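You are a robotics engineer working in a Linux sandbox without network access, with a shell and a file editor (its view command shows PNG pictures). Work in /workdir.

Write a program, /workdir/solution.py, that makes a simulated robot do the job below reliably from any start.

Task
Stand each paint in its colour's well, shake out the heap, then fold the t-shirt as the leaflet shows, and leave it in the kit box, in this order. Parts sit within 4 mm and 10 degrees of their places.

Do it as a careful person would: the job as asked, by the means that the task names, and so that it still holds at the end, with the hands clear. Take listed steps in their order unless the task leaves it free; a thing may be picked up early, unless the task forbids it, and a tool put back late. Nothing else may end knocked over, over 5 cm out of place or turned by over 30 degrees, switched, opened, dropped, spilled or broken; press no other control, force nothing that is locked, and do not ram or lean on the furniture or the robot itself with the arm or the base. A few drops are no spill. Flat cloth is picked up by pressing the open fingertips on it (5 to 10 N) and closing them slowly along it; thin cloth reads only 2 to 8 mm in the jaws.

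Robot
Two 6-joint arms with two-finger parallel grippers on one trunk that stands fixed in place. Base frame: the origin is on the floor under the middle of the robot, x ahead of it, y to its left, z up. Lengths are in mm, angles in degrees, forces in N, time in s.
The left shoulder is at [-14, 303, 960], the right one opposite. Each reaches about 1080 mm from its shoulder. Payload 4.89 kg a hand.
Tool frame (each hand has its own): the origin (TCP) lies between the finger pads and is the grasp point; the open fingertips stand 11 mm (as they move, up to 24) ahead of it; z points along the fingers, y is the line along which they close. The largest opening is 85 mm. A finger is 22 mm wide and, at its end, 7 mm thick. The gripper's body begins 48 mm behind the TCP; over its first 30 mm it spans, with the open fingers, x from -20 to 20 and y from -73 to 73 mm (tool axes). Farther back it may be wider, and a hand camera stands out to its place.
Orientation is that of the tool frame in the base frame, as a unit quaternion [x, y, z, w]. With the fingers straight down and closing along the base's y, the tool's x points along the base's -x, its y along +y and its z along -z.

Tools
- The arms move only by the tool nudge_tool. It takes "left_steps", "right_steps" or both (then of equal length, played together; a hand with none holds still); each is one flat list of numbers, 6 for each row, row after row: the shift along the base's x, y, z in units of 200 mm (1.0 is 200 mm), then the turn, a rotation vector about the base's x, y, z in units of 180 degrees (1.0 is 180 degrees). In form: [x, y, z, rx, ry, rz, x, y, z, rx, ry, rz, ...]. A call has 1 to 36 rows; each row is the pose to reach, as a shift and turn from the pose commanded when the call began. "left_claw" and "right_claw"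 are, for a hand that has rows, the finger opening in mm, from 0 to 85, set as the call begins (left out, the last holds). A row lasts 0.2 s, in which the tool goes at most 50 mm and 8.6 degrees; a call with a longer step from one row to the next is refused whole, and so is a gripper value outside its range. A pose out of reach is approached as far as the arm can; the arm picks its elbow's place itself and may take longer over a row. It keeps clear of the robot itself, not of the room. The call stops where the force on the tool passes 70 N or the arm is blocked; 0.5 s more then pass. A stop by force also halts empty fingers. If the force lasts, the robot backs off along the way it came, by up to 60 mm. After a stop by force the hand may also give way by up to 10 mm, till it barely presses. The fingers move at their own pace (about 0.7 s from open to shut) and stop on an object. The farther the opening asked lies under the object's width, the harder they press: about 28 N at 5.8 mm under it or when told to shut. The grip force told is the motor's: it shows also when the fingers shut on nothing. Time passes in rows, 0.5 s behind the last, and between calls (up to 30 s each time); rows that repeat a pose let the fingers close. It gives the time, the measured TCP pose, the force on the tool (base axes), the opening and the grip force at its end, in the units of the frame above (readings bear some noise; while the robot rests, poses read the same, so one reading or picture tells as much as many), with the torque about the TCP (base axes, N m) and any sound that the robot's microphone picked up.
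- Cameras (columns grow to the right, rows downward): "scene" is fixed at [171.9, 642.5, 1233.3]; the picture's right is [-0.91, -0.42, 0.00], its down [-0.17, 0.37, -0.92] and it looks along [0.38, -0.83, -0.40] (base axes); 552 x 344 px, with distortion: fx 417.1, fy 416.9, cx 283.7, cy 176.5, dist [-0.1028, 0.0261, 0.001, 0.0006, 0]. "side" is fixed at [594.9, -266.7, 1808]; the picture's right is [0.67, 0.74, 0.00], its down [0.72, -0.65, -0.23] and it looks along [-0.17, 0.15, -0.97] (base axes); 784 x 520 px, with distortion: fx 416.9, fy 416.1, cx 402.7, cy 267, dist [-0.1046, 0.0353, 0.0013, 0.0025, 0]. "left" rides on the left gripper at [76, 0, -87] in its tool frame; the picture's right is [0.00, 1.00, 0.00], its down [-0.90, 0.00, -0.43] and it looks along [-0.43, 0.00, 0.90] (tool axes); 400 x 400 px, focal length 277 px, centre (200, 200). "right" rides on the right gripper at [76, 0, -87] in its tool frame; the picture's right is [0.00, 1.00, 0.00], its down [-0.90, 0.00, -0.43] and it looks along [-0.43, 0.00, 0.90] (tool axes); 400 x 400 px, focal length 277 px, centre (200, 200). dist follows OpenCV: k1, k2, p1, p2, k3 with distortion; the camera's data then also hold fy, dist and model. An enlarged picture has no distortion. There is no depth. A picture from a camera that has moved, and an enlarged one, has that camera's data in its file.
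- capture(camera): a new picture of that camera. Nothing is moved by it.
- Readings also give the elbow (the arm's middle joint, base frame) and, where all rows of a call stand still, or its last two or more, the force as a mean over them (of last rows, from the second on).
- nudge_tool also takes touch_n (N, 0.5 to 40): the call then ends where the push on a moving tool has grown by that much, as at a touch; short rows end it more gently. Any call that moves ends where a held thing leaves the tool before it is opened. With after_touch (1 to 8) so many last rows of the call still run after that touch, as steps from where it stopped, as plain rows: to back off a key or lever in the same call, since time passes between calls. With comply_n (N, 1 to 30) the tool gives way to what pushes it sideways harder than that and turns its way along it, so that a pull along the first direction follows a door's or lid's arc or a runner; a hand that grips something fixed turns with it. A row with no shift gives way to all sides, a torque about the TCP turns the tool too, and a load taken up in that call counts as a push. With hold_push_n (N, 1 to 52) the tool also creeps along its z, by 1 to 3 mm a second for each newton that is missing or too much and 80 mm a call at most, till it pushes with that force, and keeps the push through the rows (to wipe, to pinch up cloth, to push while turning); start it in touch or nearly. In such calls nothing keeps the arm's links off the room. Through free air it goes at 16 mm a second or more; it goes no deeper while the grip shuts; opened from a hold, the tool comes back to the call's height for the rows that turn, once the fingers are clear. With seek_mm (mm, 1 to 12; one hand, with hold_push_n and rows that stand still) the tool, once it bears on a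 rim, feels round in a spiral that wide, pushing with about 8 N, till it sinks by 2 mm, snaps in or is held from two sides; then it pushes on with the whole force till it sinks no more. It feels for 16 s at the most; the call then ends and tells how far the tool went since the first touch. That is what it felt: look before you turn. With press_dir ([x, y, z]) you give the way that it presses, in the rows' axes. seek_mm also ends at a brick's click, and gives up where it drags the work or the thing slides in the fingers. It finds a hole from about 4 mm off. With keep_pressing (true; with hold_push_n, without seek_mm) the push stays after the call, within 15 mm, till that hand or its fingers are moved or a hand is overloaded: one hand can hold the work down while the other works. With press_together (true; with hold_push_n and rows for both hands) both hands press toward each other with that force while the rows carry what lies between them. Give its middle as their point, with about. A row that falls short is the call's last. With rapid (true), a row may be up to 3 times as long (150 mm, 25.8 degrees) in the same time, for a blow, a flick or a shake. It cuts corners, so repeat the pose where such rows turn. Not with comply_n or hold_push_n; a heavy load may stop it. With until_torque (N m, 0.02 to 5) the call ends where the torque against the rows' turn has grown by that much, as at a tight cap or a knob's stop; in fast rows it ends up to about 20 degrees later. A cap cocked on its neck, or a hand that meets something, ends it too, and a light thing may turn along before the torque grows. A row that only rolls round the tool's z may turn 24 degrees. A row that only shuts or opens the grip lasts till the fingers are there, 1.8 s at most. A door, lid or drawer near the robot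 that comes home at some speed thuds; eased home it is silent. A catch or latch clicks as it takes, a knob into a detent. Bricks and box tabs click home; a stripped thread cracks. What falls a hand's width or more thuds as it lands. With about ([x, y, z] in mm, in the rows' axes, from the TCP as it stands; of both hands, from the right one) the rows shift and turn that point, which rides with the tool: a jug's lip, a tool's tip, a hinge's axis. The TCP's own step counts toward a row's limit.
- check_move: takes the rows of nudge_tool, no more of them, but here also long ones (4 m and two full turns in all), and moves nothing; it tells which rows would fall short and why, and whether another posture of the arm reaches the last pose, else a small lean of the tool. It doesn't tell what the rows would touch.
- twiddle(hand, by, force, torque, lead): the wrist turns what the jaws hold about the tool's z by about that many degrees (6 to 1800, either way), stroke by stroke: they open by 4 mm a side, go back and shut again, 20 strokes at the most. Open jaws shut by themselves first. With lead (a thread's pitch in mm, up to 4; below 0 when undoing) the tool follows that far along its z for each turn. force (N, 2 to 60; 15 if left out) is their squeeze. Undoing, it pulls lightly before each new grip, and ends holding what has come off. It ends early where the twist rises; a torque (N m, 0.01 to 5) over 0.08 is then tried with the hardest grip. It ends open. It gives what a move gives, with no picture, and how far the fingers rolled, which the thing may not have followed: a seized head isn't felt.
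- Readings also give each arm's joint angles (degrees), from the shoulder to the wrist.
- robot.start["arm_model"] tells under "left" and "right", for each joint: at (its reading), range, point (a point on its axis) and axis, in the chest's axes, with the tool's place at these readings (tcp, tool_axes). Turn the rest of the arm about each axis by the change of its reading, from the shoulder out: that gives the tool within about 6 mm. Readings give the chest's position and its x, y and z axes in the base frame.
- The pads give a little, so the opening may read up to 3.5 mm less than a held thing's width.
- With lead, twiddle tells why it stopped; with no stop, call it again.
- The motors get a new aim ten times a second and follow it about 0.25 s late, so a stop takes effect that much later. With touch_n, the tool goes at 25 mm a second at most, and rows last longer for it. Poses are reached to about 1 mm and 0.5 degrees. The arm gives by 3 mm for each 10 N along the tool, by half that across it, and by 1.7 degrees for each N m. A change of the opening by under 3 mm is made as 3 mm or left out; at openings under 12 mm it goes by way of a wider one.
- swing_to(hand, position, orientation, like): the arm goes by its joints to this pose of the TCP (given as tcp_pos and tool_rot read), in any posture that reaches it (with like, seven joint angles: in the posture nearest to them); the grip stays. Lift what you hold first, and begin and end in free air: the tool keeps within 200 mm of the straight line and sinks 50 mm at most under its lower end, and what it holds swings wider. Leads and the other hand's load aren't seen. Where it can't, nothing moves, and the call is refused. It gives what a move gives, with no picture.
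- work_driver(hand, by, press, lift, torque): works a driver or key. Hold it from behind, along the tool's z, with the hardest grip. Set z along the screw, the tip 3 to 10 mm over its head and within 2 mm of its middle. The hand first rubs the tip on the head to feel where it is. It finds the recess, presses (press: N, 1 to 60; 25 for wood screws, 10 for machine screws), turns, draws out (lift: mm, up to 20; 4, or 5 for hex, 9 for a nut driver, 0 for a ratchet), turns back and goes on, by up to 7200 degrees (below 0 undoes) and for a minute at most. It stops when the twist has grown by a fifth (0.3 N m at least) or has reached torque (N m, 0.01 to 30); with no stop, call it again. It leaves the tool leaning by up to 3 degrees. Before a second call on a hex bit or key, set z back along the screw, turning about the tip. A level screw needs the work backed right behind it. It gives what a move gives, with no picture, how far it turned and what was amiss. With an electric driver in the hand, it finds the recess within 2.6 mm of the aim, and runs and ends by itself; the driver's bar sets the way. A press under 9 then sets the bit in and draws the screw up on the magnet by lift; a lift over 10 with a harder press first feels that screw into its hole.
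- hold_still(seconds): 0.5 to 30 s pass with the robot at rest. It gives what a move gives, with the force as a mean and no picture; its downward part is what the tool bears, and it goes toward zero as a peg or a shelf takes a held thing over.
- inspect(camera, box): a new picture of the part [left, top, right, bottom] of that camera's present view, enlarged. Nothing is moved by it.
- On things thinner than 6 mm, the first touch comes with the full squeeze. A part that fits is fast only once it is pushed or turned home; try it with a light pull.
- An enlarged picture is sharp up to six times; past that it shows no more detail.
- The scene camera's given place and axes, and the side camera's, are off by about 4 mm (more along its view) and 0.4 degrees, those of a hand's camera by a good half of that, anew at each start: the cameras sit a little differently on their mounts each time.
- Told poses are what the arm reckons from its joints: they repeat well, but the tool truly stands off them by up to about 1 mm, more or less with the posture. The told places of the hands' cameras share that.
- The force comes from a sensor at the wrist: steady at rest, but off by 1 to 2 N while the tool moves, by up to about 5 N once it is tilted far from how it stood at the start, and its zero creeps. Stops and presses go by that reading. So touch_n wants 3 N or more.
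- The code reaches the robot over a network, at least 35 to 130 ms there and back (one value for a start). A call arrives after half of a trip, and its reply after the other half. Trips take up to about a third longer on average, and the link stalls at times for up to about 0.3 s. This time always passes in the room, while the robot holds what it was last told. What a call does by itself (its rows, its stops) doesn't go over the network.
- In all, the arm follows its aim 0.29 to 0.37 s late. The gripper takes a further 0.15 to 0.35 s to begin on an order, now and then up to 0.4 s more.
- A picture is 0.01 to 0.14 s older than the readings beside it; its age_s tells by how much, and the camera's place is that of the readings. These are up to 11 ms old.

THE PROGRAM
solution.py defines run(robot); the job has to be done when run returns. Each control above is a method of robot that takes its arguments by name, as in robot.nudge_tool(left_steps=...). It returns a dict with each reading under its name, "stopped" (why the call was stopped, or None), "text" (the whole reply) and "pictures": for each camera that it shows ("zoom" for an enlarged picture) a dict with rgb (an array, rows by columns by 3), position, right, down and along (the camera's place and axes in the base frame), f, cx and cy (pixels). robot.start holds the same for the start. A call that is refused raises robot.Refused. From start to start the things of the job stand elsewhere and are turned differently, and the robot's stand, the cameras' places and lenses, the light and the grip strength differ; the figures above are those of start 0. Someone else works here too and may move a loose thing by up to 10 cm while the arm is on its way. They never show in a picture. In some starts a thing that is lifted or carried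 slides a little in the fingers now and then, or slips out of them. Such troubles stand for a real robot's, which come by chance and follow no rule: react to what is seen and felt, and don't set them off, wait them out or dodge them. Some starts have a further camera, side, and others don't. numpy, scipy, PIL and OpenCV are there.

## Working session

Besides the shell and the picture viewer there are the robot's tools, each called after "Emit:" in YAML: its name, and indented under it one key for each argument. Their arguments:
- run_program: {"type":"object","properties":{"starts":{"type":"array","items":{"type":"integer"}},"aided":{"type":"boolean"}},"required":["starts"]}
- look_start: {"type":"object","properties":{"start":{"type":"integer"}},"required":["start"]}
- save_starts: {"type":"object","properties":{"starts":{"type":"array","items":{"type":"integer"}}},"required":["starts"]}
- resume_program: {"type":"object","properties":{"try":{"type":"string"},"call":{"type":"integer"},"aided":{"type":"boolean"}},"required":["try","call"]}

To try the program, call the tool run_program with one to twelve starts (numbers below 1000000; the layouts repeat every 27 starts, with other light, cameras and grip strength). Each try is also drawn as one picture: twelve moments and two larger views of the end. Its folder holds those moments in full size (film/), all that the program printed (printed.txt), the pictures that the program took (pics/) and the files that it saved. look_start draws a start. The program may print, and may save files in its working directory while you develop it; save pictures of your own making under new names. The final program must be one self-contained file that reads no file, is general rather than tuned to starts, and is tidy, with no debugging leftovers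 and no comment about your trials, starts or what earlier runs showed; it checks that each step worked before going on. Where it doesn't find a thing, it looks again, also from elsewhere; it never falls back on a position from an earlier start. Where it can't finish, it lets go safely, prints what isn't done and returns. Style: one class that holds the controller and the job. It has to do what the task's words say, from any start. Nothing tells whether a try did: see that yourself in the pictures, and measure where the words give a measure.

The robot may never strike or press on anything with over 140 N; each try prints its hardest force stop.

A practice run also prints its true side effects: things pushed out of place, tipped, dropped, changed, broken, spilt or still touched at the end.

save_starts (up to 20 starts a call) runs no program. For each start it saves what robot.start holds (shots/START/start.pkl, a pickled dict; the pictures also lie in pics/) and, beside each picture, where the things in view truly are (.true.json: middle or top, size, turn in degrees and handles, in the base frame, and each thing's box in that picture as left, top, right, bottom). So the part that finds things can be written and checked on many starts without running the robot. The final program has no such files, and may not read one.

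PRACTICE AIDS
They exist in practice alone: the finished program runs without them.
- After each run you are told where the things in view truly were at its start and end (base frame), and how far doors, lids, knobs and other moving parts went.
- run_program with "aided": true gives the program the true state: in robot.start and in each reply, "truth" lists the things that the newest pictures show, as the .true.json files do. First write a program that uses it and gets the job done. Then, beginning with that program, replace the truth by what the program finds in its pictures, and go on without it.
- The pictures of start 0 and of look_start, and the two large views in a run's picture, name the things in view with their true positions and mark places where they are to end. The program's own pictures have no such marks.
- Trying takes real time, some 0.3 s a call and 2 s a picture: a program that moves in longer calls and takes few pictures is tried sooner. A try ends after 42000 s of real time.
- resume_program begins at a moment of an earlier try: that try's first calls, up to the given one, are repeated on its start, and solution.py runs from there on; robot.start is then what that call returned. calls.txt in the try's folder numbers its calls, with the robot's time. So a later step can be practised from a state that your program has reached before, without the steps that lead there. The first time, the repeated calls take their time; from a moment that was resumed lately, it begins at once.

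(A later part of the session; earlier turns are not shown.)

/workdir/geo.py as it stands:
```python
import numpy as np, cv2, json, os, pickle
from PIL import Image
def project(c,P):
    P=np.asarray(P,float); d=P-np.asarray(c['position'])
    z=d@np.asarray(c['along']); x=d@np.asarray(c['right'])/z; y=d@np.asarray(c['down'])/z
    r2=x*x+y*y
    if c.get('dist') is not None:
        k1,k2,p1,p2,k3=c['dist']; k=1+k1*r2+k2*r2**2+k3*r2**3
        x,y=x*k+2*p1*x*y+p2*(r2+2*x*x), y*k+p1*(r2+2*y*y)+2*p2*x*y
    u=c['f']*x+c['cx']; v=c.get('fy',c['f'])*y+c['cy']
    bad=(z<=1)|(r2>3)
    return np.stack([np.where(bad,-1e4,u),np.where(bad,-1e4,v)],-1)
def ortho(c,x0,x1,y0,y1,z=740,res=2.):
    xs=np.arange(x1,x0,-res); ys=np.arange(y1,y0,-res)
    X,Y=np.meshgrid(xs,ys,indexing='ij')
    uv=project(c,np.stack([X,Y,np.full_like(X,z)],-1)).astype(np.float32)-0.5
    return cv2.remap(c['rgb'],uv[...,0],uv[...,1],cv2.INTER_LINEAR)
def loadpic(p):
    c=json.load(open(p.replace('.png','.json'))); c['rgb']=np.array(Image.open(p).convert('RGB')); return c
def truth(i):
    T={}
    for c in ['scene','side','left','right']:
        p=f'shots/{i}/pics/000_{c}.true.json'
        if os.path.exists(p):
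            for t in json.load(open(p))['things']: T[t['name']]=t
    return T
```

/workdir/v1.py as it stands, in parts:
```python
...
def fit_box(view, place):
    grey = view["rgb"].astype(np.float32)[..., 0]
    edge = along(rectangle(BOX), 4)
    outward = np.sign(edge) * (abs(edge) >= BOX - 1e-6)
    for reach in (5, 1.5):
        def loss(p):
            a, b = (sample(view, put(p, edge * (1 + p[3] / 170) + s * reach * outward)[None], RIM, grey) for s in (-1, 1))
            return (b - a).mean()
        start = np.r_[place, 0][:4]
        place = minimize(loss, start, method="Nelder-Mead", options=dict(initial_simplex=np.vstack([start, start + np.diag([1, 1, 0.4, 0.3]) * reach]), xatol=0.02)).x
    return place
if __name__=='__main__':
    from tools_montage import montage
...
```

View /workdir/view/m.png

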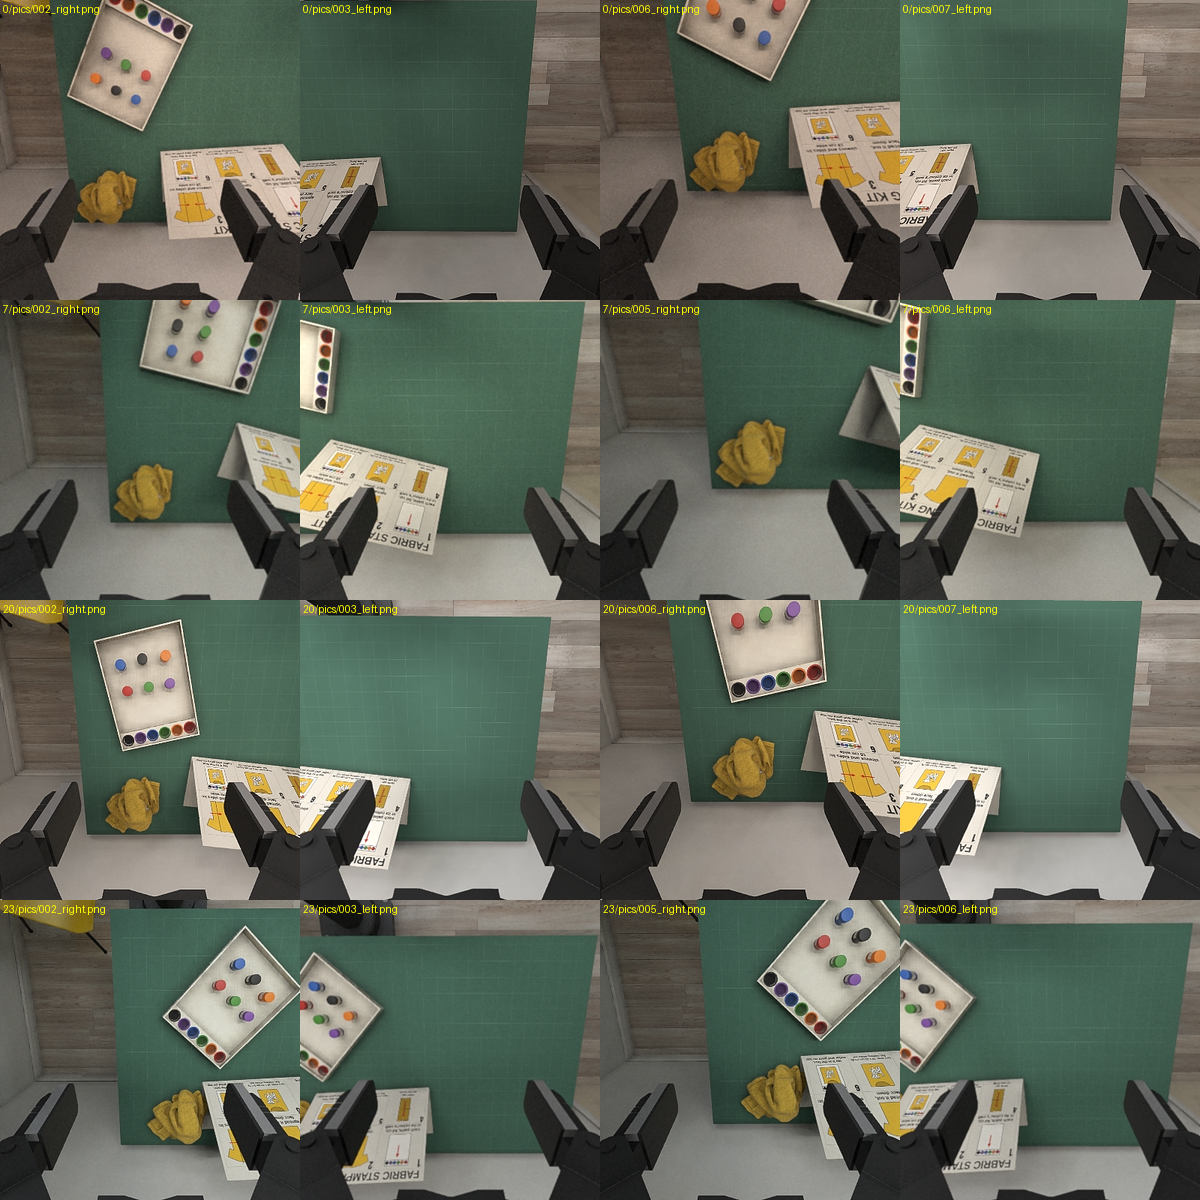

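```bash
cd /workdir && mkdir -p src && cat > src/a_geometry.py <<'E'
"""Stands the paints in their wells, then shakes out the t-shirt, folds it and lays it in the kit box.

A pose is (x, y, z, yaw, lean x, lean y): the fingers point straight down, close across the yaw's
heading, and are then leant by so many degrees toward x and y. A place is (x, y, yaw) on the table.
"""
import time  #dev
import cv2
import numpy as np
from scipy.optimize import minimize
from scipy.spatial.transform import Rotation

TABLE, FLOOR, BAR, RIM, LID = 740.0, 745.0, 760.0, 774.0, 788.0
SIDE = {"left": 1, "right": -1}
OTHER = {"left": "right", "right": "left"}
UP = np.array([0.0, 0.0, 1.0])
RISE = np.array([0.0, 0.0, 1.0, 0.0, 0.0, 0.0])
CAMERA = np.array([76.0, 0.0, -87.0])
FAST = 85

BOX = np.array([128.0, 169.0])
WELLS = np.array([(41 * k - 102.5, 140.5) for k in range(6)])
HUES = {"red": 0, "orange": 23, "green": 116, "blue": 222, "purple": 264, "shirt": 44, "table": 164}
COLOURS = [*HUES, "black", "pale"]
PAINTS = ["red", "orange", "green", "blue", "purple", "black"]


class Miss(Exception):
    """A step did not work out."""


def vec(*values):
    return np.array(values, float)


def norm(v):
    return np.linalg.norm(v, axis=-1)


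def unit(v):
    v = np.asarray(v, float)
    return v / np.maximum(norm(v), 1e-9)[..., None]


def heading(angle):
    return np.stack([np.cos(np.radians(angle)), np.sin(np.radians(angle))], -1)


def bearing(v):
    return np.degrees(np.arctan2(v[..., 1], v[..., 0]))


def wrap(angle, period=360):
    return (angle + period / 2) % period - period / 2


def excess(value, limit):
    return np.maximum(value - limit, 0)


def put(place, points):
    """Points given in the frame of a place, in the base frame."""
    return place[:2] + np.asarray(points) @ heading(place[2] + vec(0, 90))


def local(place, points):
    return (np.asarray(points) - place[:2]) @ heading(place[2] + vec(0, 90)).T


def grid(low, high, cell):
    lines = (np.arange(a, b + cell / 2, cell, dtype=np.float32) for a, b in zip(low, high))
    return np.stack(np.meshgrid(*lines, indexing="ij"), -1)


def rectangle(half):
    return half * np.array([(-1, -1), (1, -1), (1, 1), (-1, 1)])


def along(polygon, step):
    sides = zip(polygon, np.roll(polygon, -1, 0))
    return np.concatenate([np.linspace(a, b, int(norm(b - a) / step) + 1, endpoint=False) for a, b in sides])


def pose(xy, z, yaw=0, lean=0):
    return vec(xy[0], xy[1], z, yaw, *(lean * heading(yaw)))


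def axes(q):
    zero = np.zeros_like(q[..., 3])
    lean = Rotation.from_rotvec(np.stack([q[..., 5], -q[..., 4], zero], -1), degrees=True)
    yaw = Rotation.from_rotvec(np.stack([zero, zero, q[..., 3]], -1), degrees=True)
    return (lean * yaw).as_matrix() * vec(-1, 1, -1)


def tip_of(q):
    return q[..., :3] + 24 * axes(q)[..., 2]


def over(xy, z, yaw=0, lean=-12):
    """The pose that has the hand's camera at this point."""
    q = pose(xy, z, yaw, lean)
    q[:3] -= axes(q) @ CAMERA
    return q


def foot(hand):
    return vec(60, 420 * SIDE[hand], 960)


def outward(hand, xy):
    return bearing(np.asarray(xy)[..., :2] - foot(hand)[:2])


def natural(hand, xy, yaw, period=360):
    """The same yaw, as near as can be to the middle of the wrist's range."""
    middle = outward(hand, xy) + SIDE[hand] * 15
    return middle + wrap(yaw - middle, period)


def arm(hand, poses):
    """Stretch, wrist roll and a chain of balls (x, y, z, radius) of the arm for each pose."""
    q = np.atleast_2d(poses)
    frame, tcp, base = axes(q), q[:, :3], np.tile(foot(hand), (len(q), 1))
    x, z = frame[..., 0], frame[..., 2]
    w3 = tcp - 242 * z
    radius = norm((w3 - base)[:, :2])
    pan = bearing(w3 - base) + SIDE[hand] * np.degrees(np.arcsin(np.minimum(134 / radius, 1)))
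    ahead = np.c_[heading(pan), np.zeros(len(q))]
    link = unit(np.cross(z, np.cross(UP, ahead)))
    n = SIDE[hand] * np.cross(UP, ahead)
    w2 = w3 - 100 * link
    w1 = w2 + 134 * n
    stretch = np.where(radius > 170, norm(w1 - base), 0.0)
    roll = np.degrees(np.arctan2((np.cross(z, link) * x).sum(1), -(link * x).sum(1)))
    roll = q[:, 3] - pan + wrap(roll - q[:, 3] + pan)
    bend = np.arccos(np.clip((stretch**2 + 425**2 - 392**2) / (850 * stretch + 1e-9), -1, 1))
    lift = (np.arctan2(((w1 - base) * ahead).sum(1), (w1 - base)[:, 2]) - bend)[:, None]
    elbow = base + 425 * (np.sin(lift) * ahead + np.cos(lift) * UP)
    links = [(base - 160 * UP, base + 10 * UP, 65), (base, base - 150 * n, 60),
             (base - 138 * n, elbow - 138 * n, 50), (elbow - 150 * n, elbow, 58),
             (elbow, w1, 42), (w1 + 20 * n, w2, 42), (w2 - 20 * link, w3, 42),
             (w3 - 20 * z, tcp - 75 * z, 42), (tcp + frame @ CAMERA, tcp + frame @ vec(40, 0, -110), 25),
             (tcp + frame @ vec(0, 45, -55), tcp + frame @ vec(0, -45, -55), 22)]
    balls = [np.c_[a + (b - a) * f, np.full(len(q), r)] for a, b, r in links for f in np.linspace(0, 1, 6)]
    return stretch, roll, np.stack(balls, 1)


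def gap(a, b):
    """Least distance between the chains of balls a and b, pose by pose."""
    a, b = np.float32(a), np.float32(b)
    p, q = a[..., :3], b[..., :3]
    square = (p * p).sum(2)[:, :, None] + (q * q).sum(2)[:, None] - 2 * p @ q.transpose(0, 2, 1)
    return (np.sqrt(np.maximum(square, 0)) - a[:, :, None, 3] - b[:, None, :, 3]).min((1, 2))


def strain(hand, poses, other=None):
    """How far each pose is from being easy for the arm and clear of the other arm."""
    stretch, roll, balls = arm(hand, poses)
    cost = 5 * excess(stretch, 800) + 3 * excess(215, stretch) + 3 * excess(abs(roll), 155)
    cost += 3 * excess(30, gap(balls[:, :18], balls[:, 36:]))
    cost += 3 * excess(TABLE + 30, (balls[:, 24:, 2] - balls[:, 24:, 3]).min(1))
    if other is not None:
        cost += 2 * excess(75, gap(balls, arm(OTHER[hand], other)[2]))
    return cost


E
cat > src/b_vision.py <<'E'
def project(view, points):
    d = np.asarray(points, np.float32) - np.float32(view["position"])
    depth = d @ np.float32(view["along"])
    uv = np.stack([d @ np.float32(view[axis]) for axis in ("right", "down")], -1) / np.maximum(depth, 1)[..., None]
    uv = uv * view["f"] + (view["cx"], view["cy"])
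    uv[depth <= 1] = -1e4
    return np.float32(uv.clip(-1e4, 1e4))


def sample(view, xy, z, image=None):
    """What the picture shows at these points of a level plane."""
    uv = project(view, np.concatenate([xy, np.full_like(xy[..., :1], z)], -1)) - 0.5
    return cv2.remap(view["rgb"] if image is None else image, uv[..., 0], uv[..., 1], cv2.INTER_LINEAR)


def chroma(image):
    image = cv2.GaussianBlur(image.astype(np.float32), (0, 0), 1)
    return image / (image.sum(-1, keepdims=True) + 12)


def green(image):
    c = chroma(image)
    return c[..., 1] - c[..., 0] > 0.05


def yellow(image):
    c = chroma(image)
    return (c[..., 0] - c[..., 2] > 0.2) & (c[..., 1] - c[..., 2] > 0.12)


def coloured(image, white, colour):
    """Where the image has this colour, given how the box's white looks in it."""
    hue, saturation, value = cv2.split(cv2.cvtColor(np.float32(image / white), cv2.COLOR_RGB2HSV))
    label = abs(wrap(hue[..., None] - vec(*HUES.values()))).argmin(-1)
    label[(saturation < 0.26) | (value < 0.22)] = COLOURS.index("black")
    label[(saturation < 0.26) & (value > 0.5) | (value == 0)] = COLOURS.index("pale")
    return label == COLOURS.index(colour)


def disc(size):
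    return cv2.getStructuringElement(cv2.MORPH_ELLIPSE, (size, size))


def share(mask, size):
    """The part of a disc round each cell that the mask fills."""
    return cv2.filter2D(np.float32(mask), -1, disc(size) / disc(size).sum(), borderType=cv2.BORDER_CONSTANT)


def peak(score, xy):
    index = np.unravel_index(score.argmax(), score.shape)
    return score[index], np.float64(xy[index])


def settle(view, shade, z, outline, start, steps):
    """The numbers for which outline(numbers) = (points, normals) lies best on an edge down into shade."""
    for reach in (4, 2, 1):
        def loss(numbers):
            points, normals = outline(numbers)
            inner, outer = (sample(view, (points + way * reach * normals)[None], z, shade) for way in (-1, 1))
            return (inner - outer).mean()

        options = {"initial_simplex": np.vstack([start, start + reach * np.diag(steps)]), "xatol": 0.02}
        start = minimize(loss, start, method="Nelder-Mead", options=options).x
    return start


def find_circle(view, white, colour, xy, z, radius, reach):
    """The middle of a round thing of this colour near xy, or None."""
    patch = xy + grid((-reach - 25,) * 2, (reach + 25,) * 2, 1)
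    mask = coloured(sample(view, patch, z), white, colour)
    size = 2 * int(radius) - 1
    score, middle = peak(share(mask, size) * (norm(patch - xy) <= reach), patch)
    if score < 0.6:
        return None
    normals = heading(np.arange(0, 360, 5))
    shade = -np.minimum((view["rgb"] / white).min(-1), 0.8).astype(np.float32)
    middle = settle(view, -shade, z, lambda p: (p[:2] + p[2] * normals, normals), vec(*middle, radius), (1, 1, 0.3))
    return middle[:2] if abs(middle[2] - radius) < 1.8 else None


def white_of(view, box):
    return np.median(sample(view, put(box, grid(-BOX + 8, BOX - 8, 4)), RIM).reshape(-1, 3), 0)


def well_shares(view, box, white):
    """How much of each paint's colour each well shows."""
    patches = [sample(view, put(box, well + grid((-14, -14), (14, 14), 2)), BAR) for well in WELLS]
    return np.array([[coloured(patch, white, colour).mean() for colour in PAINTS] for patch in patches])


def find_box(view):
    """The box's place, with the wells toward its y, or None."""
    xy = grid((100, -600), (1000, 1100), 6)
    image = sample(view, xy, RIM)
    table = green(image)
    if table.sum() < 500:
        return None
    level = np.median(image[table][:, 1])
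    pale = np.float32(np.clip(image[..., 0] / level - 0.6, 0, 1) * ~table)
    window = grid((-240, -240), (240, 240), 6)
    fits = []
    for yaw in range(0, 180, 3):
        out = (abs(local(vec(0, 0, yaw), window)) - BOX).max(-1)
        inner, outer = (out < 0) & (out > -40), (out > 4) & (out < 24)
        template = np.float32(inner / inner.sum() - outer / outer.sum())
        score, middle = peak(cv2.filter2D(pale, -1, template, borderType=cv2.BORDER_CONSTANT), xy)
        fits.append((score, *middle, yaw, 0))
    edge = along(rectangle(BOX), 4)
    normals = np.sign(edge) * (abs(edge) >= BOX - 1e-6)
    shade = -np.minimum(view["rgb"][..., 0], np.float32(1.5 * level))
    box = settle(view, shade, RIM, lambda p: (put(p, edge * (1 + p[3] / 170)), put(p, normals) - p[:2]),
                 vec(*max(fits)[1:]), (1, 1, 0.4, 0.3))[:3]
    for place in (box, box - (0, 0, 180)):
        shares = well_shares(view, place, white_of(view, box))
        if len(set(shares.argmax(1)[shares.max(1) > 0.3])) >= 5:
            return place
    return None


E
cat > src/c_control.py <<'E'
class Job:
    """The two arms' controller, and the job that is done with it."""

    def __init__(self, robot):
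        self.robot = robot
        self.state = robot.start
        self.box = self.home = self.white = self.room = None
        self.bias = {}
        self.t0 = time.time()  #dev
        self.truth = {t['name']: t for t in robot.start.get('truth', [])}  #dev
        self.file = open('log.txt', 'w')  #dev

#dev{
    def note(self, *a):
        print(*a, file=self.file, flush=True)

    def log(self, s):
        st = self.state
        self.note(f"[{st['t']:.1f}s real {time.time()-self.t0:.0f}] {s} " + ' '.join(f"{h[0].upper()}{self.at(h).round().astype(int).tolist()} o{st[h+'_opening']} F{st[h+'_force']}" for h in SIDE))
        if hasattr(self.robot, 'tag'): self.robot.tag = s

    def shirt(self):
        t = self.truth.get('yellow t-shirt')
        if t: self.note('    shirt', np.int32(t['own_corners']).tolist(), t['neck'], t['lies_open'], t['top_z'])
        return t

#dev}
    # The controller

    def call(self, name, **args):
        reply = getattr(self.robot, name)(**args)
        if "left_tcp_pos" in reply:
            self.state = reply
        if reply.get('truth'): self.truth.update({t['name']: t for t in reply['truth']})  #dev
        if reply.get('stopped'): self.note('  stopped:', reply['stopped'][:110])  #dev
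        return reply

    def at(self, hand):
        frame = Rotation.from_quat(self.state[hand + "_tool_rot"]).as_matrix()
        lean = np.degrees(np.arccos(np.clip(-frame[2, 2], -1, 1))) * unit(frame[:2, 2])
        ahead = Rotation.from_rotvec([-lean[1], lean[0], 0], degrees=True).apply(-frame[:, 0])
        joints = self.state[hand + "_joint angles"]
        near = SIDE[hand] * (joints[6] - joints[0])
        return vec(*self.state[hand + "_tcp_pos"], near + wrap(bearing(ahead) - near), *lean)

    def force(self, hand):
        return vec(*self.state[hand + "_force"])

    def opening(self, hand):
        return self.state[hand + "_opening"]

    def play(self, paths, claws=None, **options):
        """Runs through lists of poses, one for each hand; tells whether it came to their ends."""
        origins = {hand: self.at(hand) for hand in paths}
        for first in range(0, len(next(iter(paths.values()))), 36):
            args = dict(options)
            for hand, path in paths.items():
                origin, rows = path[first - 1] if first else origins[hand], np.array(path[first:first + 36])
                turns = Rotation.from_matrix(axes(rows) @ axes(origin).T).as_rotvec() / np.pi
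                args[hand + "_steps"] = np.c_[(rows - origin)[:, :3] / 200, turns].ravel().tolist()
                if claws and hand in claws:
                    args[hand + "_claw"] = float(claws[hand])
            if self.call("nudge_tool", **args)["stopped"]:
                return False
        for h in paths:  #dev
            if np.abs(self.at(h) - paths[h][-1]).max() > 6: self.note('  SHORT', h, (self.at(h) - paths[h][-1]).round())  #dev
        return all(abs(self.at(hand) - path[-1]).max() < 12 for hand, path in paths.items())

    def move(self, goals, step=45, claws=None, wait=0, rest=0, **options):
        """Takes each hand through its goal poses, at step mm a row, with still rows before and after."""
        goals = {hand: goal if isinstance(goal, list) else [goal] for hand, goal in goals.items()}
        paths = {hand: [self.at(hand)] * (wait + 1) for hand in goals}
        turn = 8.2 * max(1, step / 45)
        for k in range(max(map(len, goals.values()))):
            legs = {hand: goal[min(k, len(goal) - 1)] - paths[hand][-1] for hand, goal in goals.items()}
            rows = int(1 + max(max(norm(d[:3]) / step, (abs(d[3]) + norm(d[4:])) / turn) for d in legs.values()))
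            for hand, leg in legs.items():
                paths[hand] += list(paths[hand][-1] + np.outer(np.arange(1, rows + 1) / rows, leg))
        if step > 48:
            options["rapid"] = True
        return self.play({hand: path[1:] + path[-1:] * rest for hand, path in paths.items()}, claws, **options)

    def go(self, goals, **options):
        if not self.move(goals, **options):
            raise Miss("an arm did not get where it was sent")

    def grip(self, claws, rows=1, **options):
        for hand, opening in claws.items():
            options.update({hand + "_claw": float(opening), hand + "_steps": [0.0] * 6 * rows})
        self.call("nudge_tool", **options)

    def release(self, hands, width, rise=60):
        self.move({hand: self.at(hand) + rise * RISE for hand in hands}, claws=dict.fromkeys(hands, width), wait=4, step=30)

    def rest(self, hand):
        return pose((560, 560 * SIDE[hand]), 1150)

    def snap(self, camera):
        return self.call("capture", camera=camera)["pictures"][camera]

    def look(self, hand, q, width=85):
        """A picture from this pose, which is reached from above the things on the table."""
        now = self.at(hand)
        way = [now + (LID + 80 - now[2]) * RISE] if now[2] < LID + 60 else []
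        self.move({hand: way + [q]}, claws={hand: width}, step=FAST, rest=1)
        return self.snap(hand)

E
cat > src/d_box.py <<'E'
    # The box and the paints

    def survey(self):
        """Maps the table from above, with each point's distance to the free top's edge, and finds the box."""
        xy = grid((100, -600), (1100, 1200), 4)
        for shift in ((0, 0), (110, -130), (0, 180)):
            self.go({hand: over(vec(410, 200 + 300 * side) + shift, TABLE + 720) for hand, side in SIDE.items()},
                    claws=dict.fromkeys(SIDE, 85), step=FAST, rest=1)
            views = [self.snap(hand) for hand in ("right", "left")]
            found = [box for box in map(find_box, views) if box is not None]
            if found:
                break
        else:
            raise Miss("the kit box is not to be seen")
        self.box = found[0]
        free = (abs(local(self.box, xy)) - BOX).max(-1) < 22
        for view in views:
            free |= green(sample(view, xy, TABLE))
        free = cv2.morphologyEx(np.uint8(free), cv2.MORPH_CLOSE, disc(5))
        self.room = 4 * (cv2.distanceTransform(free, cv2.DIST_L2, 5) - cv2.distanceTransform(1 - free, cv2.DIST_L2, 5))
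        self.log(f'survey {self.box.round(1)}')  #dev

    def room_at(self, xy):
        cell = np.int32((xy - (98, -602)) / 4).clip(0, np.array(self.room.shape) - 1)
        return self.room[cell[..., 0], cell[..., 1]]

    def see_box(self, hand):
        """Looks at the box from close above, and follows it if it has been moved."""
        for height in (410, 410, 700, 410, 700, 410):
            yaw = natural(hand, self.box, self.box[2], 180)
            view = self.look(hand, over(put(self.box, (0, -25)), TABLE + height, yaw))
            last, box = self.box, find_box(view)
            if box is not None:
                self.box, self.white = box, white_of(view, box)
                if height < 500 and norm((box - last)[:2]) < 25:
                    return view
        raise Miss("the kit box is not to be seen")

    def pinpoint(self, hand, colour, xy, z, radius, reach, yaw):
        """The middle of a lid or a well's ring, as seen from right above it."""
        for _ in range(3):
            view = self.look(hand, over(xy, z + 190, yaw, 0), 44)
            middle = find_circle(view, self.white, colour, xy, z, radius, reach)
            if middle is None:
                break
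            if norm(middle - xy) < 12:
                return middle - put(vec(0, 0, yaw), self.bias.get(hand, (0, 0)))
            xy = middle
        raise Miss(f"the {colour} paint or its well is not where it was")

    def calibrate(self, hand, colour, xy):
        """Finds how the camera sits on its mount, by looking at one lid from two opposite sides."""
        yaw = natural(hand, xy, outward(hand, xy) + 105 * SIDE[hand])
        first, second = (self.pinpoint(hand, colour, xy, LID, 15, 25, turn) for turn in (yaw, yaw - 180 * SIDE[hand]))
        if norm(first - second) > 18:
            raise Miss("the paint moved while it was looked at")
        self.bias[hand] = local(vec(0, 0, yaw), (first - second) / 2)
        self.log(f'bias {self.bias[hand].round(2)}')  #dev

    def loose_paints(self, view, wells):
        """Where each paint is that does not stand in its well; None where it is not seen."""
        xy = put(self.box, grid(-BOX - 110, BOX + 110, 1))
        image, inside = sample(view, xy, LID), (abs(local(self.box, xy)) < BOX).all(-1)
        eye = np.array(view["position"])
        below = eye[:2] + (xy - eye[:2]) * (eye[2] - BAR) / (eye[2] - LID)
        places = {}
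        for colour, well in wells.items():
            well, mask = put(self.box, well), coloured(image, self.white, colour)
            if mask[norm(xy - well) < 11].mean() < 0.93:
                mask &= norm(below - well) > 22
                score, middle = peak((share(mask, 25) - 0.7 * share(mask, 61)) * (0.6 + 0.4 * inside), xy)
                places[colour] = middle if score > 0.3 else None
        return places

    def stand_paints(self):
        corners = put(self.box, rectangle(BOX - 20))
        hand = min(SIDE, key=lambda side: strain(side, [over(xy, LID + 190, outward(side, xy), 0) for xy in corners]).sum())
        self.go({OTHER[hand]: self.rest(OTHER[hand])}, step=FAST)
        wells, misses = None, 0
        while misses < 10:
            try:
                view = self.see_box(hand)
                if wells is None:
                    wells = dict(zip(PAINTS, WELLS[well_shares(view, self.box, self.white).argmax(0)]))
                loose = self.loose_paints(view, wells)
                self.log(f'box {self.box.round(1)} loose ' + str({k: v if v is None else local(self.box, v).round().tolist() for k, v in loose.items()}))  #dev
                if not loose:
                    return
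                seen = {colour: xy for colour, xy in loose.items() if xy is not None}
                if not seen:
                    raise Miss(f"the {' and the '.join(loose)} paint is not to be seen")
                colour = max(seen, key=lambda name: local(self.box, seen[name])[1])
                if hand not in self.bias:
                    self.calibrate(hand, colour, seen[colour])
                self.stand_paint(hand, colour, seen.pop(colour), wells[colour], list(seen.values()))
                misses += 0.3
            except Miss as miss:
                misses, reason = misses + 1, miss
                self.log(f'MISS {miss}')  #dev
                self.let_go()
        raise Miss(reason)

    def stand_paint(self, hand, colour, lid, well, others):
        yaw = natural(hand, (lid + put(self.box, well)) / 2, self.box[2], 180)
        well = self.pinpoint(hand, colour, put(self.box, well), BAR, 19.5, 9, yaw)
        lid = self.pinpoint(hand, colour, lid, LID, 15, 30, yaw)
        seat = LID + 11
        self.go({hand: [pose(lid, seat + 60, yaw), pose(lid, seat + 22, yaw)]}, step=25, rest=1)
        self.go({hand: pose(lid, seat, yaw)}, touch_n=6)
        self.grip({hand: 24})
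        self.log(f'gripped {colour} {lid.round(1)} {self.truth.get(colour + " fabric paint", {}).get("centre")}')  #dev
        if abs(self.opening(hand) - 30) > 2.5:
            raise Miss(f"the {colour} paint is not between the fingers")
        before = well - 45 * heading(self.box[2] + 90)
        crowded = any(norm(np.linspace(lid, before, 30) - other).min() < 44 for other in others)
        z = seat + (52 if crowded or (abs(local(self.box, lid)) > BOX).any() else 26)
        if self.move({hand: [pose(xy, z, yaw) for xy in (lid, before, well)]}, step=25, rest=1) and self.opening(hand) > 27:
            self.move({hand: pose(well, seat + 20, yaw)}, step=15, rest=1)
            self.log(f'above {well.round(1)} {self.at(hand).round(1)}')  #dev
            self.move({hand: pose(well, seat - 0.5, yaw)}, touch_n=4)
            self.log(f'down {self.at(hand).round(1)}')  #dev
            if self.at(hand)[2] > seat + 10:
                self.grip({hand: 24}, 2, hold_push_n=7, seek_mm=4)
                self.log(f'SEEK {self.at(hand).round(1)} {self.state["text"][:300]}')  #dev
        if self.opening(hand) < 27:
            raise Miss(f"the {colour} paint slipped out of the fingers")
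        if self.at(hand)[2] > seat + 8:
            self.move({hand: [pose(xy, z + 10, yaw) for xy in (well, before, lid)]}, step=25)
            self.move({hand: pose(lid, seat - 5, yaw)}, touch_n=4)
            raise Miss(f"the {colour} paint does not go into its well")
        self.release([hand], 40)

    def slide_box(self, goal, lane):
        """Takes the box by a wall and slides it to a place, turning it on the line x = lane."""
        for _ in range(4):
            self.see_box("left")
            turn = wrap(goal[2] - self.box[2])
            if norm((goal - self.box)[:2]) < 12 and abs(turn) < 4:
                return
            start, end = self.box, vec(*goal[:2], self.box[2] + turn)
            aside = np.clip(abs(end[1] - start[1]) / 3, 0, 60) * np.sign(end[1] - start[1])
            keys = [start, vec(lane, start[1] + aside, start[2]), vec(lane, end[1] - aside, end[2]), end]
            if norm((end - start)[:2]) < 60 and abs(turn) < 15:
                keys = [start, end]
            places = np.concatenate([np.linspace(a, b, 2 + int(max(norm((b - a)[:2]) / 30, abs(b - a)[2] / 6)))[1:] for a, b in zip(keys, keys[1:])])
            holds = [((side * (BOX[0] - 2.5), y), 90) for side in (1, -1) for y in (0, -60, 60)]
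            holds += [((x, 2.5 - BOX[1]), 0) for x in (0, -60, 60)]
            paths = [np.array([pose(put(place, point), RIM + 2, place[2] + across + spin) for place in (start, *places)])
                     for point, across in holds for spin in range(-540, 541, 180)]
            path = min(paths, key=lambda path: strain("left", path[::3]).max() + strain("left", path[-1])[0] + 0.02 * abs(arm("left", path[::3])[1]).max()
                       + 0.1 * abs(local(start, path[0, :2])).min())
            self.go({"left": path[0] + 70 * RISE}, claws={"left": 30}, step=FAST)
            self.go({"left": path[0] + 28 * RISE}, step=20)
            if self.move({"left": path[0]}, touch_n=6):
                self.grip({"left": 2})
                self.log(f'wall {local(start, path[0, :2]).round()}')  #dev
                if self.opening("left") > 3.2:
                    self.move({"left": list(path[1:])}, step=48)
                self.log(f'slid to {end.round()}')  #dev
                self.box = end
            self.release(["left"], 24)
        raise Miss("the kit box does not slide")

    def let_go(self):
        """Sets down what a hand holds, opens the hands and lifts them."""
        for hand in SIDE:
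            if self.at(hand)[2] < LID + 80:
                self.release([hand], min(self.opening(hand) + 14, 85))

E
cat > src/x_paints.py <<'E'
    def lane(self, y0, y1):
        xs = np.arange(300, 700, 4)
        room = self.room_at(grid((300, min(y0, y1)), (696, max(y0, y1)), 4)).min(1)
        return xs[np.minimum(room, 200).argmax()], room.max()

    def work(self):
        self.survey()
        self.stand_paints()
        self.log('PAINTS DONE')
        self.move({'right': self.rest('right')}, step=FAST)
        self.home = self.box
        lane, room = self.lane(max(self.box[1], 0), 560); self.note('lane', lane, room)
        self.slide_box(vec(lane, 520, 90 if self.home[0] % 2 < 1 else -90), lane)
        self.log(f'PARKED {self.box.round(1)}')
        self.slide_box(self.home, lane)
        self.log(f'HOME {self.box.round(1)} {self.home.round(1)}')


def run(robot):
    job = Job(robot)
    try:
        job.work()
    except Exception:
        import traceback; job.note(traceback.format_exc()); print('EXC')
E
cat > build.py <<'E'
import sys,re
def build(parts,final=False,out='solution.py'):
    s=''.join(open(f'src/{p}.py').read() for p in parts)
    if final:
        s=re.sub(r'#dev\{.*?#dev\}\n','',s,flags=re.S); s=''.join(l for l in s.splitlines(True) if not l.rstrip().endswith('#dev'))
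    open(out,'w').write(s)
if __name__=='__main__':
    a=[x for x in sys.argv[1:] if x!='final']
    build(['a_geometry','b_vision','c_control','d_box']+a,'final' in sys.argv)
E
python build.py x_paints && cat > v3.py <<'E'
from solution import *
from geo import loadpic, truth
import glob
for s in (0,2,7,14,20,23):
    T=truth(s); b=T['kit box']; tb=vec(*b['centre'][:2],b['yaw'])
    for f in sorted(glob.glob(f'runs/005_start{s}/pics/*_[lr]*.png'))[2:9]:
        v=loadpic(f); t=time.time(); p=find_box(v); t=time.time()-t
        o=''
        if p is not None:
            j=Job.__new__(Job); j.box=p; j.white=white_of(v,p)
            W=dict(zip(PAINTS,WELLS[well_shares(v,p,j.white).argmax(0)]))
            lo=j.loose_paints(v,W)
            o=[None if q is None else int(norm(q-T[k+' fabric paint']['centre'][:2])) for k,q in lo.items()],[int(w[0]) for w in W.values()]
        print(s,f[-13:-4],int(v['position'][2]-740),None if p is None else wrap(p-tb).round(1),o,round(t,1))
E
python v3.py
```

```text
0 002_right 695 [-1.8 -1.9  0.4] ([4, 5, 3], [-102, -61, -20, 20, 61, 102]) 0.2
0 /003_left 720 None  0.2
0 006_right 603 None  0.2
0 /007_left 719 None  0.2
0 011_right 419 [-1.1  0.8  0.4] ([3, 2, 2, 5, 1, 2], [-102, -61, -20, 20, 61, 102]) 0.2
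0 013_right 419 [0.3 0.1 0.4] ([4, 2, 2, 3, 2, 2], [-102, -61, -20, 20, 61, 102]) 0.2
0 016_right 419 [10.1 -7.1  0.5] ([5, 4], [-102, -61, -20, 20, 61, 102]) 0.2
2 002_right 689 [0.2 3.4 0.4] ([1, 3, 0, 1], [-102, -61, -20, 20, 61, 102]) 0.2
2 /003_left 720 None  0.2
2 005_right 570 None  0.2
2 /006_left 717 None  0.2
2 /010_left 420 [-1.   2.2  0.4] ([3, 1, 0, 4, 1, 1], [-102, -61, -20, 20, 61, 102]) 0.2
2 /013_left 419 [ 0.5 -3.   0.4] ([7, 4, 4, 7, 3, 4], [-102, -61, -20, 20, 61, 102]) 0.2
2 /015_left 420 [-3.  -0.5  0.4] ([6, 3, 2, 8, 2, 3], [-102, -61, -20, 20, 61, 102]) 0.2
7 002_right 688 [-1.9  5.9 -0.5] ([7, 7, 7, 6, 7, 4], [-102, -61, -20, 20, 61, 102]) 0.2
7 /003_left 720 None  0.2
7 005_right 585 None  0.2
7 /006_left 718 None  0.2
7 /011_left 454 [-3.2  1.  -0.3] ([7, 4, 5, 4], [-102, -61, -20, 20, 61, 102]) 0.2
7 /014_left 419 [ 3.5  0.6 -0.3] ([1, 0, 1, 2, 0, 2], [-102, -61, -20, 20, 61, 102]) 0.2
7 /016_left 420 [ 2.2 -7.6 -0.1] ([4, 4, 2, 3, 3, 2], [-102, -61, -20, 20, 61, 102]) 0.2
14 002_right 679 [-5.5  0.5 -0.3] ([], [-102, -61, -20, 20, 61, 102]) 0.2
14 /003_left 720 None  0.2
14 005_right 579 None  0.2
14 /006_left 718 None  0.2
14 /011_left 419 [-2.  -1.8 -0.3] ([4, 2, 1, 6, 1, 3], [-102, -61, -20, 20, 61, 102]) 0.2
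14 /013_left 420 [-1.8 -2.2 -0.3] ([4, 2, 2, 7, 1, 4], [-102, -61, -20, 20, 61, 102]) 0.2
14 /015_left 420 [-1.8 -2.2 -0.3] ([4, 2, 2, 7, 1, 4], [-102, -61, -20, 20, 61, 102]) 0.2
20 002_right 694 [-0.5  4.5  0.4] ([8, 5, 5, 2], [-102, -61, -20, 20, 61, 102]) 0.2
20 /003_left 719 None  0.2
20 006_right 603 None  0.2
20 /007_left 719 None  0.2
20 011_right 420 [2.9 2.8 0.4] ([6, 4, 5, 7, 5, 3], [-102, -61, -20, 20, 61, 102]) 0.2
20 014_right 419 [-1.7  0.4  0.5] ([5, 3, 2, 4, 3, 4], [-102, -61, -20, 20, 61, 102]) 0.2
20 016_right 419 [12.4  6.8  0.4] ([8, 5, 5, 8, 5, 0], [-102, -61, -20, 20, 61, 102]) 0.2
23 002_right 681 [-1.3  4.3  0.4] ([4, 7, 4], [-102, -61, -20, 20, 61, 102]) 0.2
23 /003_left 720 None  0.2
23 005_right 629 [-1.6  3.7  0.4] ([4, 4], [-102, -61, -20, 20, 61, 102]) 0.2
23 /006_left 719 None  0.2
23 /010_left 419 [1.3 1.7 0.2] ([6, 5, 4, 6, 4, 5], [-102, -61, -20, 20, 61, 102]) 0.2
23 /013_left 420 [-2.7  0.7  0.3] ([3, 3, 1, 2, 1, 187], [-102, -61, -20, 20, 61, 102]) 0.2
23 /015_left 420 [10.2 -6.9  0.2] ([6, 6, 4, 5, 4, 227], [-102, -61, -20, 20, 61, 102]) 0.2
```

```bash
cd /workdir && python - <<'E'
import re
p='src/b_vision.py'; s=open(p).read()
s=s.replace('''    return np.median(sample(view, put(box, grid(-BOX + 8, BOX - 8, 4)), RIM).reshape(-1, 3), 0)
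''','''    pixels = sample(view, put(box, grid(-BOX + 8, BOX - 8, 4)), RIM).reshape(-1, 3)
    pixels = pixels[pixels.min(1) > 70]
    return np.percentile(pixels if len(pixels) else view["rgb"].reshape(-1, 3), 65, axis=0)
''')
s=s.replace("(saturation < 0.26) & (value > 0.5) | (value == 0)","(saturation < 0.26) & (value > 0.54) | (value == 0)")
s=s.replace('''    shade = -np.minimum((view["rgb"] / white).min(-1), 0.8).astype(np.float32)
    middle = settle(view, -shade, z''','''    shade = np.float32(np.minimum((view["rgb"] / white).min(-1), 0.8))
    middle = settle(view, shade, z''')
s=s.replace("lies best on an edge down into shade","lies best on an edge where the shade rises")
open(p,'w').write(s)
p='src/d_box.py'; s=open(p).read()
s=s.replace('''            if mask[norm(xy - well) < 11].mean() < 0.93:
''','''            lid = norm(xy - well) < 10.5
            if mask[lid].mean() < 0.9 or np.ptp(np.percentile((image[lid] / self.white).max(1), (4, 96))) > 0.2:
''')
s=s.replace("find_circle(view, self.white, colour","find_circle(view, white_of(view, self.box), colour")
s=s.replace("(0.6 + 0.4 * inside)","(0.5 + 0.5 * inside)").replace("score > 0.3 else","score > 0.25 else")
open(p,'w').write(s)
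E
python build.py x_paints && python v3.py | grep -v None | awk '$3<500' && cat > v4.py <<'E'
from solution import *
from geo import loadpic, truth
import glob
# circles in close views: any lid near the nadir
for s in (0,2,7,20,23):
    T=truth(s); b=T['kit box']; tb=vec(*b['centre'][:2],b['yaw'])
    for f in sorted(glob.glob(f'runs/005_start{s}/pics/*_[lr]*.png'))[9:14]:
        v=loadpic(f)
        for k in PAINTS:
            c=vec(*T[k+' fabric paint']['centre'][:2])
            if norm(c-v['position'][:2])<25:
                t=time.time(); m=find_circle(v,white_of(v,tb),k,c+3,LID,15,30); print(s,f[-13:-4],k,int(v['position'][2]-788),m is not None and (m-c).round(1),round(time.time()-t,2))
E
python v4.py
```

```text
0 011_right 419 [-1.1  0.8  0.4] ([3, 2, 2, 5, 1, 1], [-102, -61, -20, 20, 61, 102]) 0.2
0 013_right 419 [0.3 0.1 0.4] ([4, 2, 2, 3, 2, 2], [-102, -61, -20, 20, 61, 102]) 0.2
0 016_right 419 [10.1 -7.1  0.5] ([5, 3, 8, 4, 4], [-102, -61, -20, 20, 61, 102]) 0.2
2 /010_left 420 [-1.   2.2  0.4] ([3, 1, 0, 5, 1, 2], [-102, -61, -20, 20, 61, 102]) 0.2
2 /013_left 419 [ 0.5 -3.   0.4] ([7, 4, 4, 8, 3, 4], [-102, -61, -20, 20, 61, 102]) 0.2
2 /015_left 420 [-3.  -0.5  0.4] ([6, 5, 2, 8, 2, 4], [-102, -61, -20, 20, 61, 102]) 0.2
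7 /011_left 454 [-3.2  1.  -0.3] ([5, 4, 5, 4], [-102, -61, -20, 20, 61, 102]) 0.2
7 /014_left 419 [ 3.5  0.6 -0.3] ([1, 0, 1, 2, 0, 1], [-102, -61, -20, 20, 61, 102]) 0.2
7 /016_left 420 [ 2.2 -7.6 -0.1] ([4, 5, 2, 3, 3, 2], [-102, -61, -20, 20, 61, 102]) 0.2
14 /011_left 419 [-2.  -1.8 -0.3] ([4, 2, 1, 6, 1, 2], [-102, -61, -20, 20, 61, 102]) 0.2
14 /013_left 420 [-1.8 -2.2 -0.3] ([4, 2, 2, 7, 1, 4], [-102, -61, -20, 20, 61, 102]) 0.2
14 /015_left 420 [-1.8 -2.2 -0.3] ([4, 2, 2, 7, 1, 4], [-102, -61, -20, 20, 61, 102]) 0.2
20 011_right 420 [2.9 2.8 0.4] ([6, 4, 5, 7, 5, 4], [-102, -61, -20, 20, 61, 102]) 0.2
20 014_right 419 [-1.7  0.4  0.5] ([5, 3, 2, 4, 3, 3], [-102, -61, -20, 20, 61, 102]) 0.2
20 016_right 419 [12.4  6.8  0.4] ([8, 5, 5, 8, 5, 5], [-102, -61, -20, 20, 61, 102]) 0.2
23 /010_left 419 [1.3 1.7 0.2] ([6, 5, 4, 6, 4, 4], [-102, -61, -20, 20, 61, 102]) 0.2
23 /013_left 420 [-2.7  0.7  0.3] ([3, 3, 1, 2, 2, 0], [-102, -61, -20, 20, 61, 102]) 0.2
23 /015_left 420 [10.2 -6.9  0.2] ([6, 6, 4, 5, 4, 3], [-102, -61, -20, 20, 61, 102]) 0.2
0 018_right purple 159 [-1.7 -3.3] 0.03
0 020_right purple 98 [-1.7 -2.7] 0.02
0 023_right purple 98 [-1.7 -2.7] 0.03
0 025_right purple 159 [-1.3 -3. ] 0.03
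2 /018_left red 158 [0.3 1.1] 0.02
2 /020_left red 98 [0.1 0.7] 0.03
2 /022_left red 98 [0.2 0.8] 0.02
2 /025_left red 159 [0.  1.2] 0.03
7 /019_left purple 158 [1.3 0.4] 0.03
7 /021_left purple 97 [1.7 0.5] 0.02
7 /023_left purple 97 [1.3 1.1] 0.02
7 /026_left purple 158 [1.2 0.8] 0.02
20 019_right red 159 [-1.8  0.8] 0.03
20 021_right red 98 [-1.3  0.7] 0.03
20 023_right red 98 [-1.9  0.8] 0.03
20 026_right red 158 [-1.8  0.7] 0.03
23 /018_left red 159 [-1.9 -1. ] 0.02
23 /020_left red 97 [-1.8 -1.1] 0.03
23 /022_left red 97 [-1.9 -1.2] 0.03
23 /025_left red 159 [-2.1 -1.3] 0.02
```

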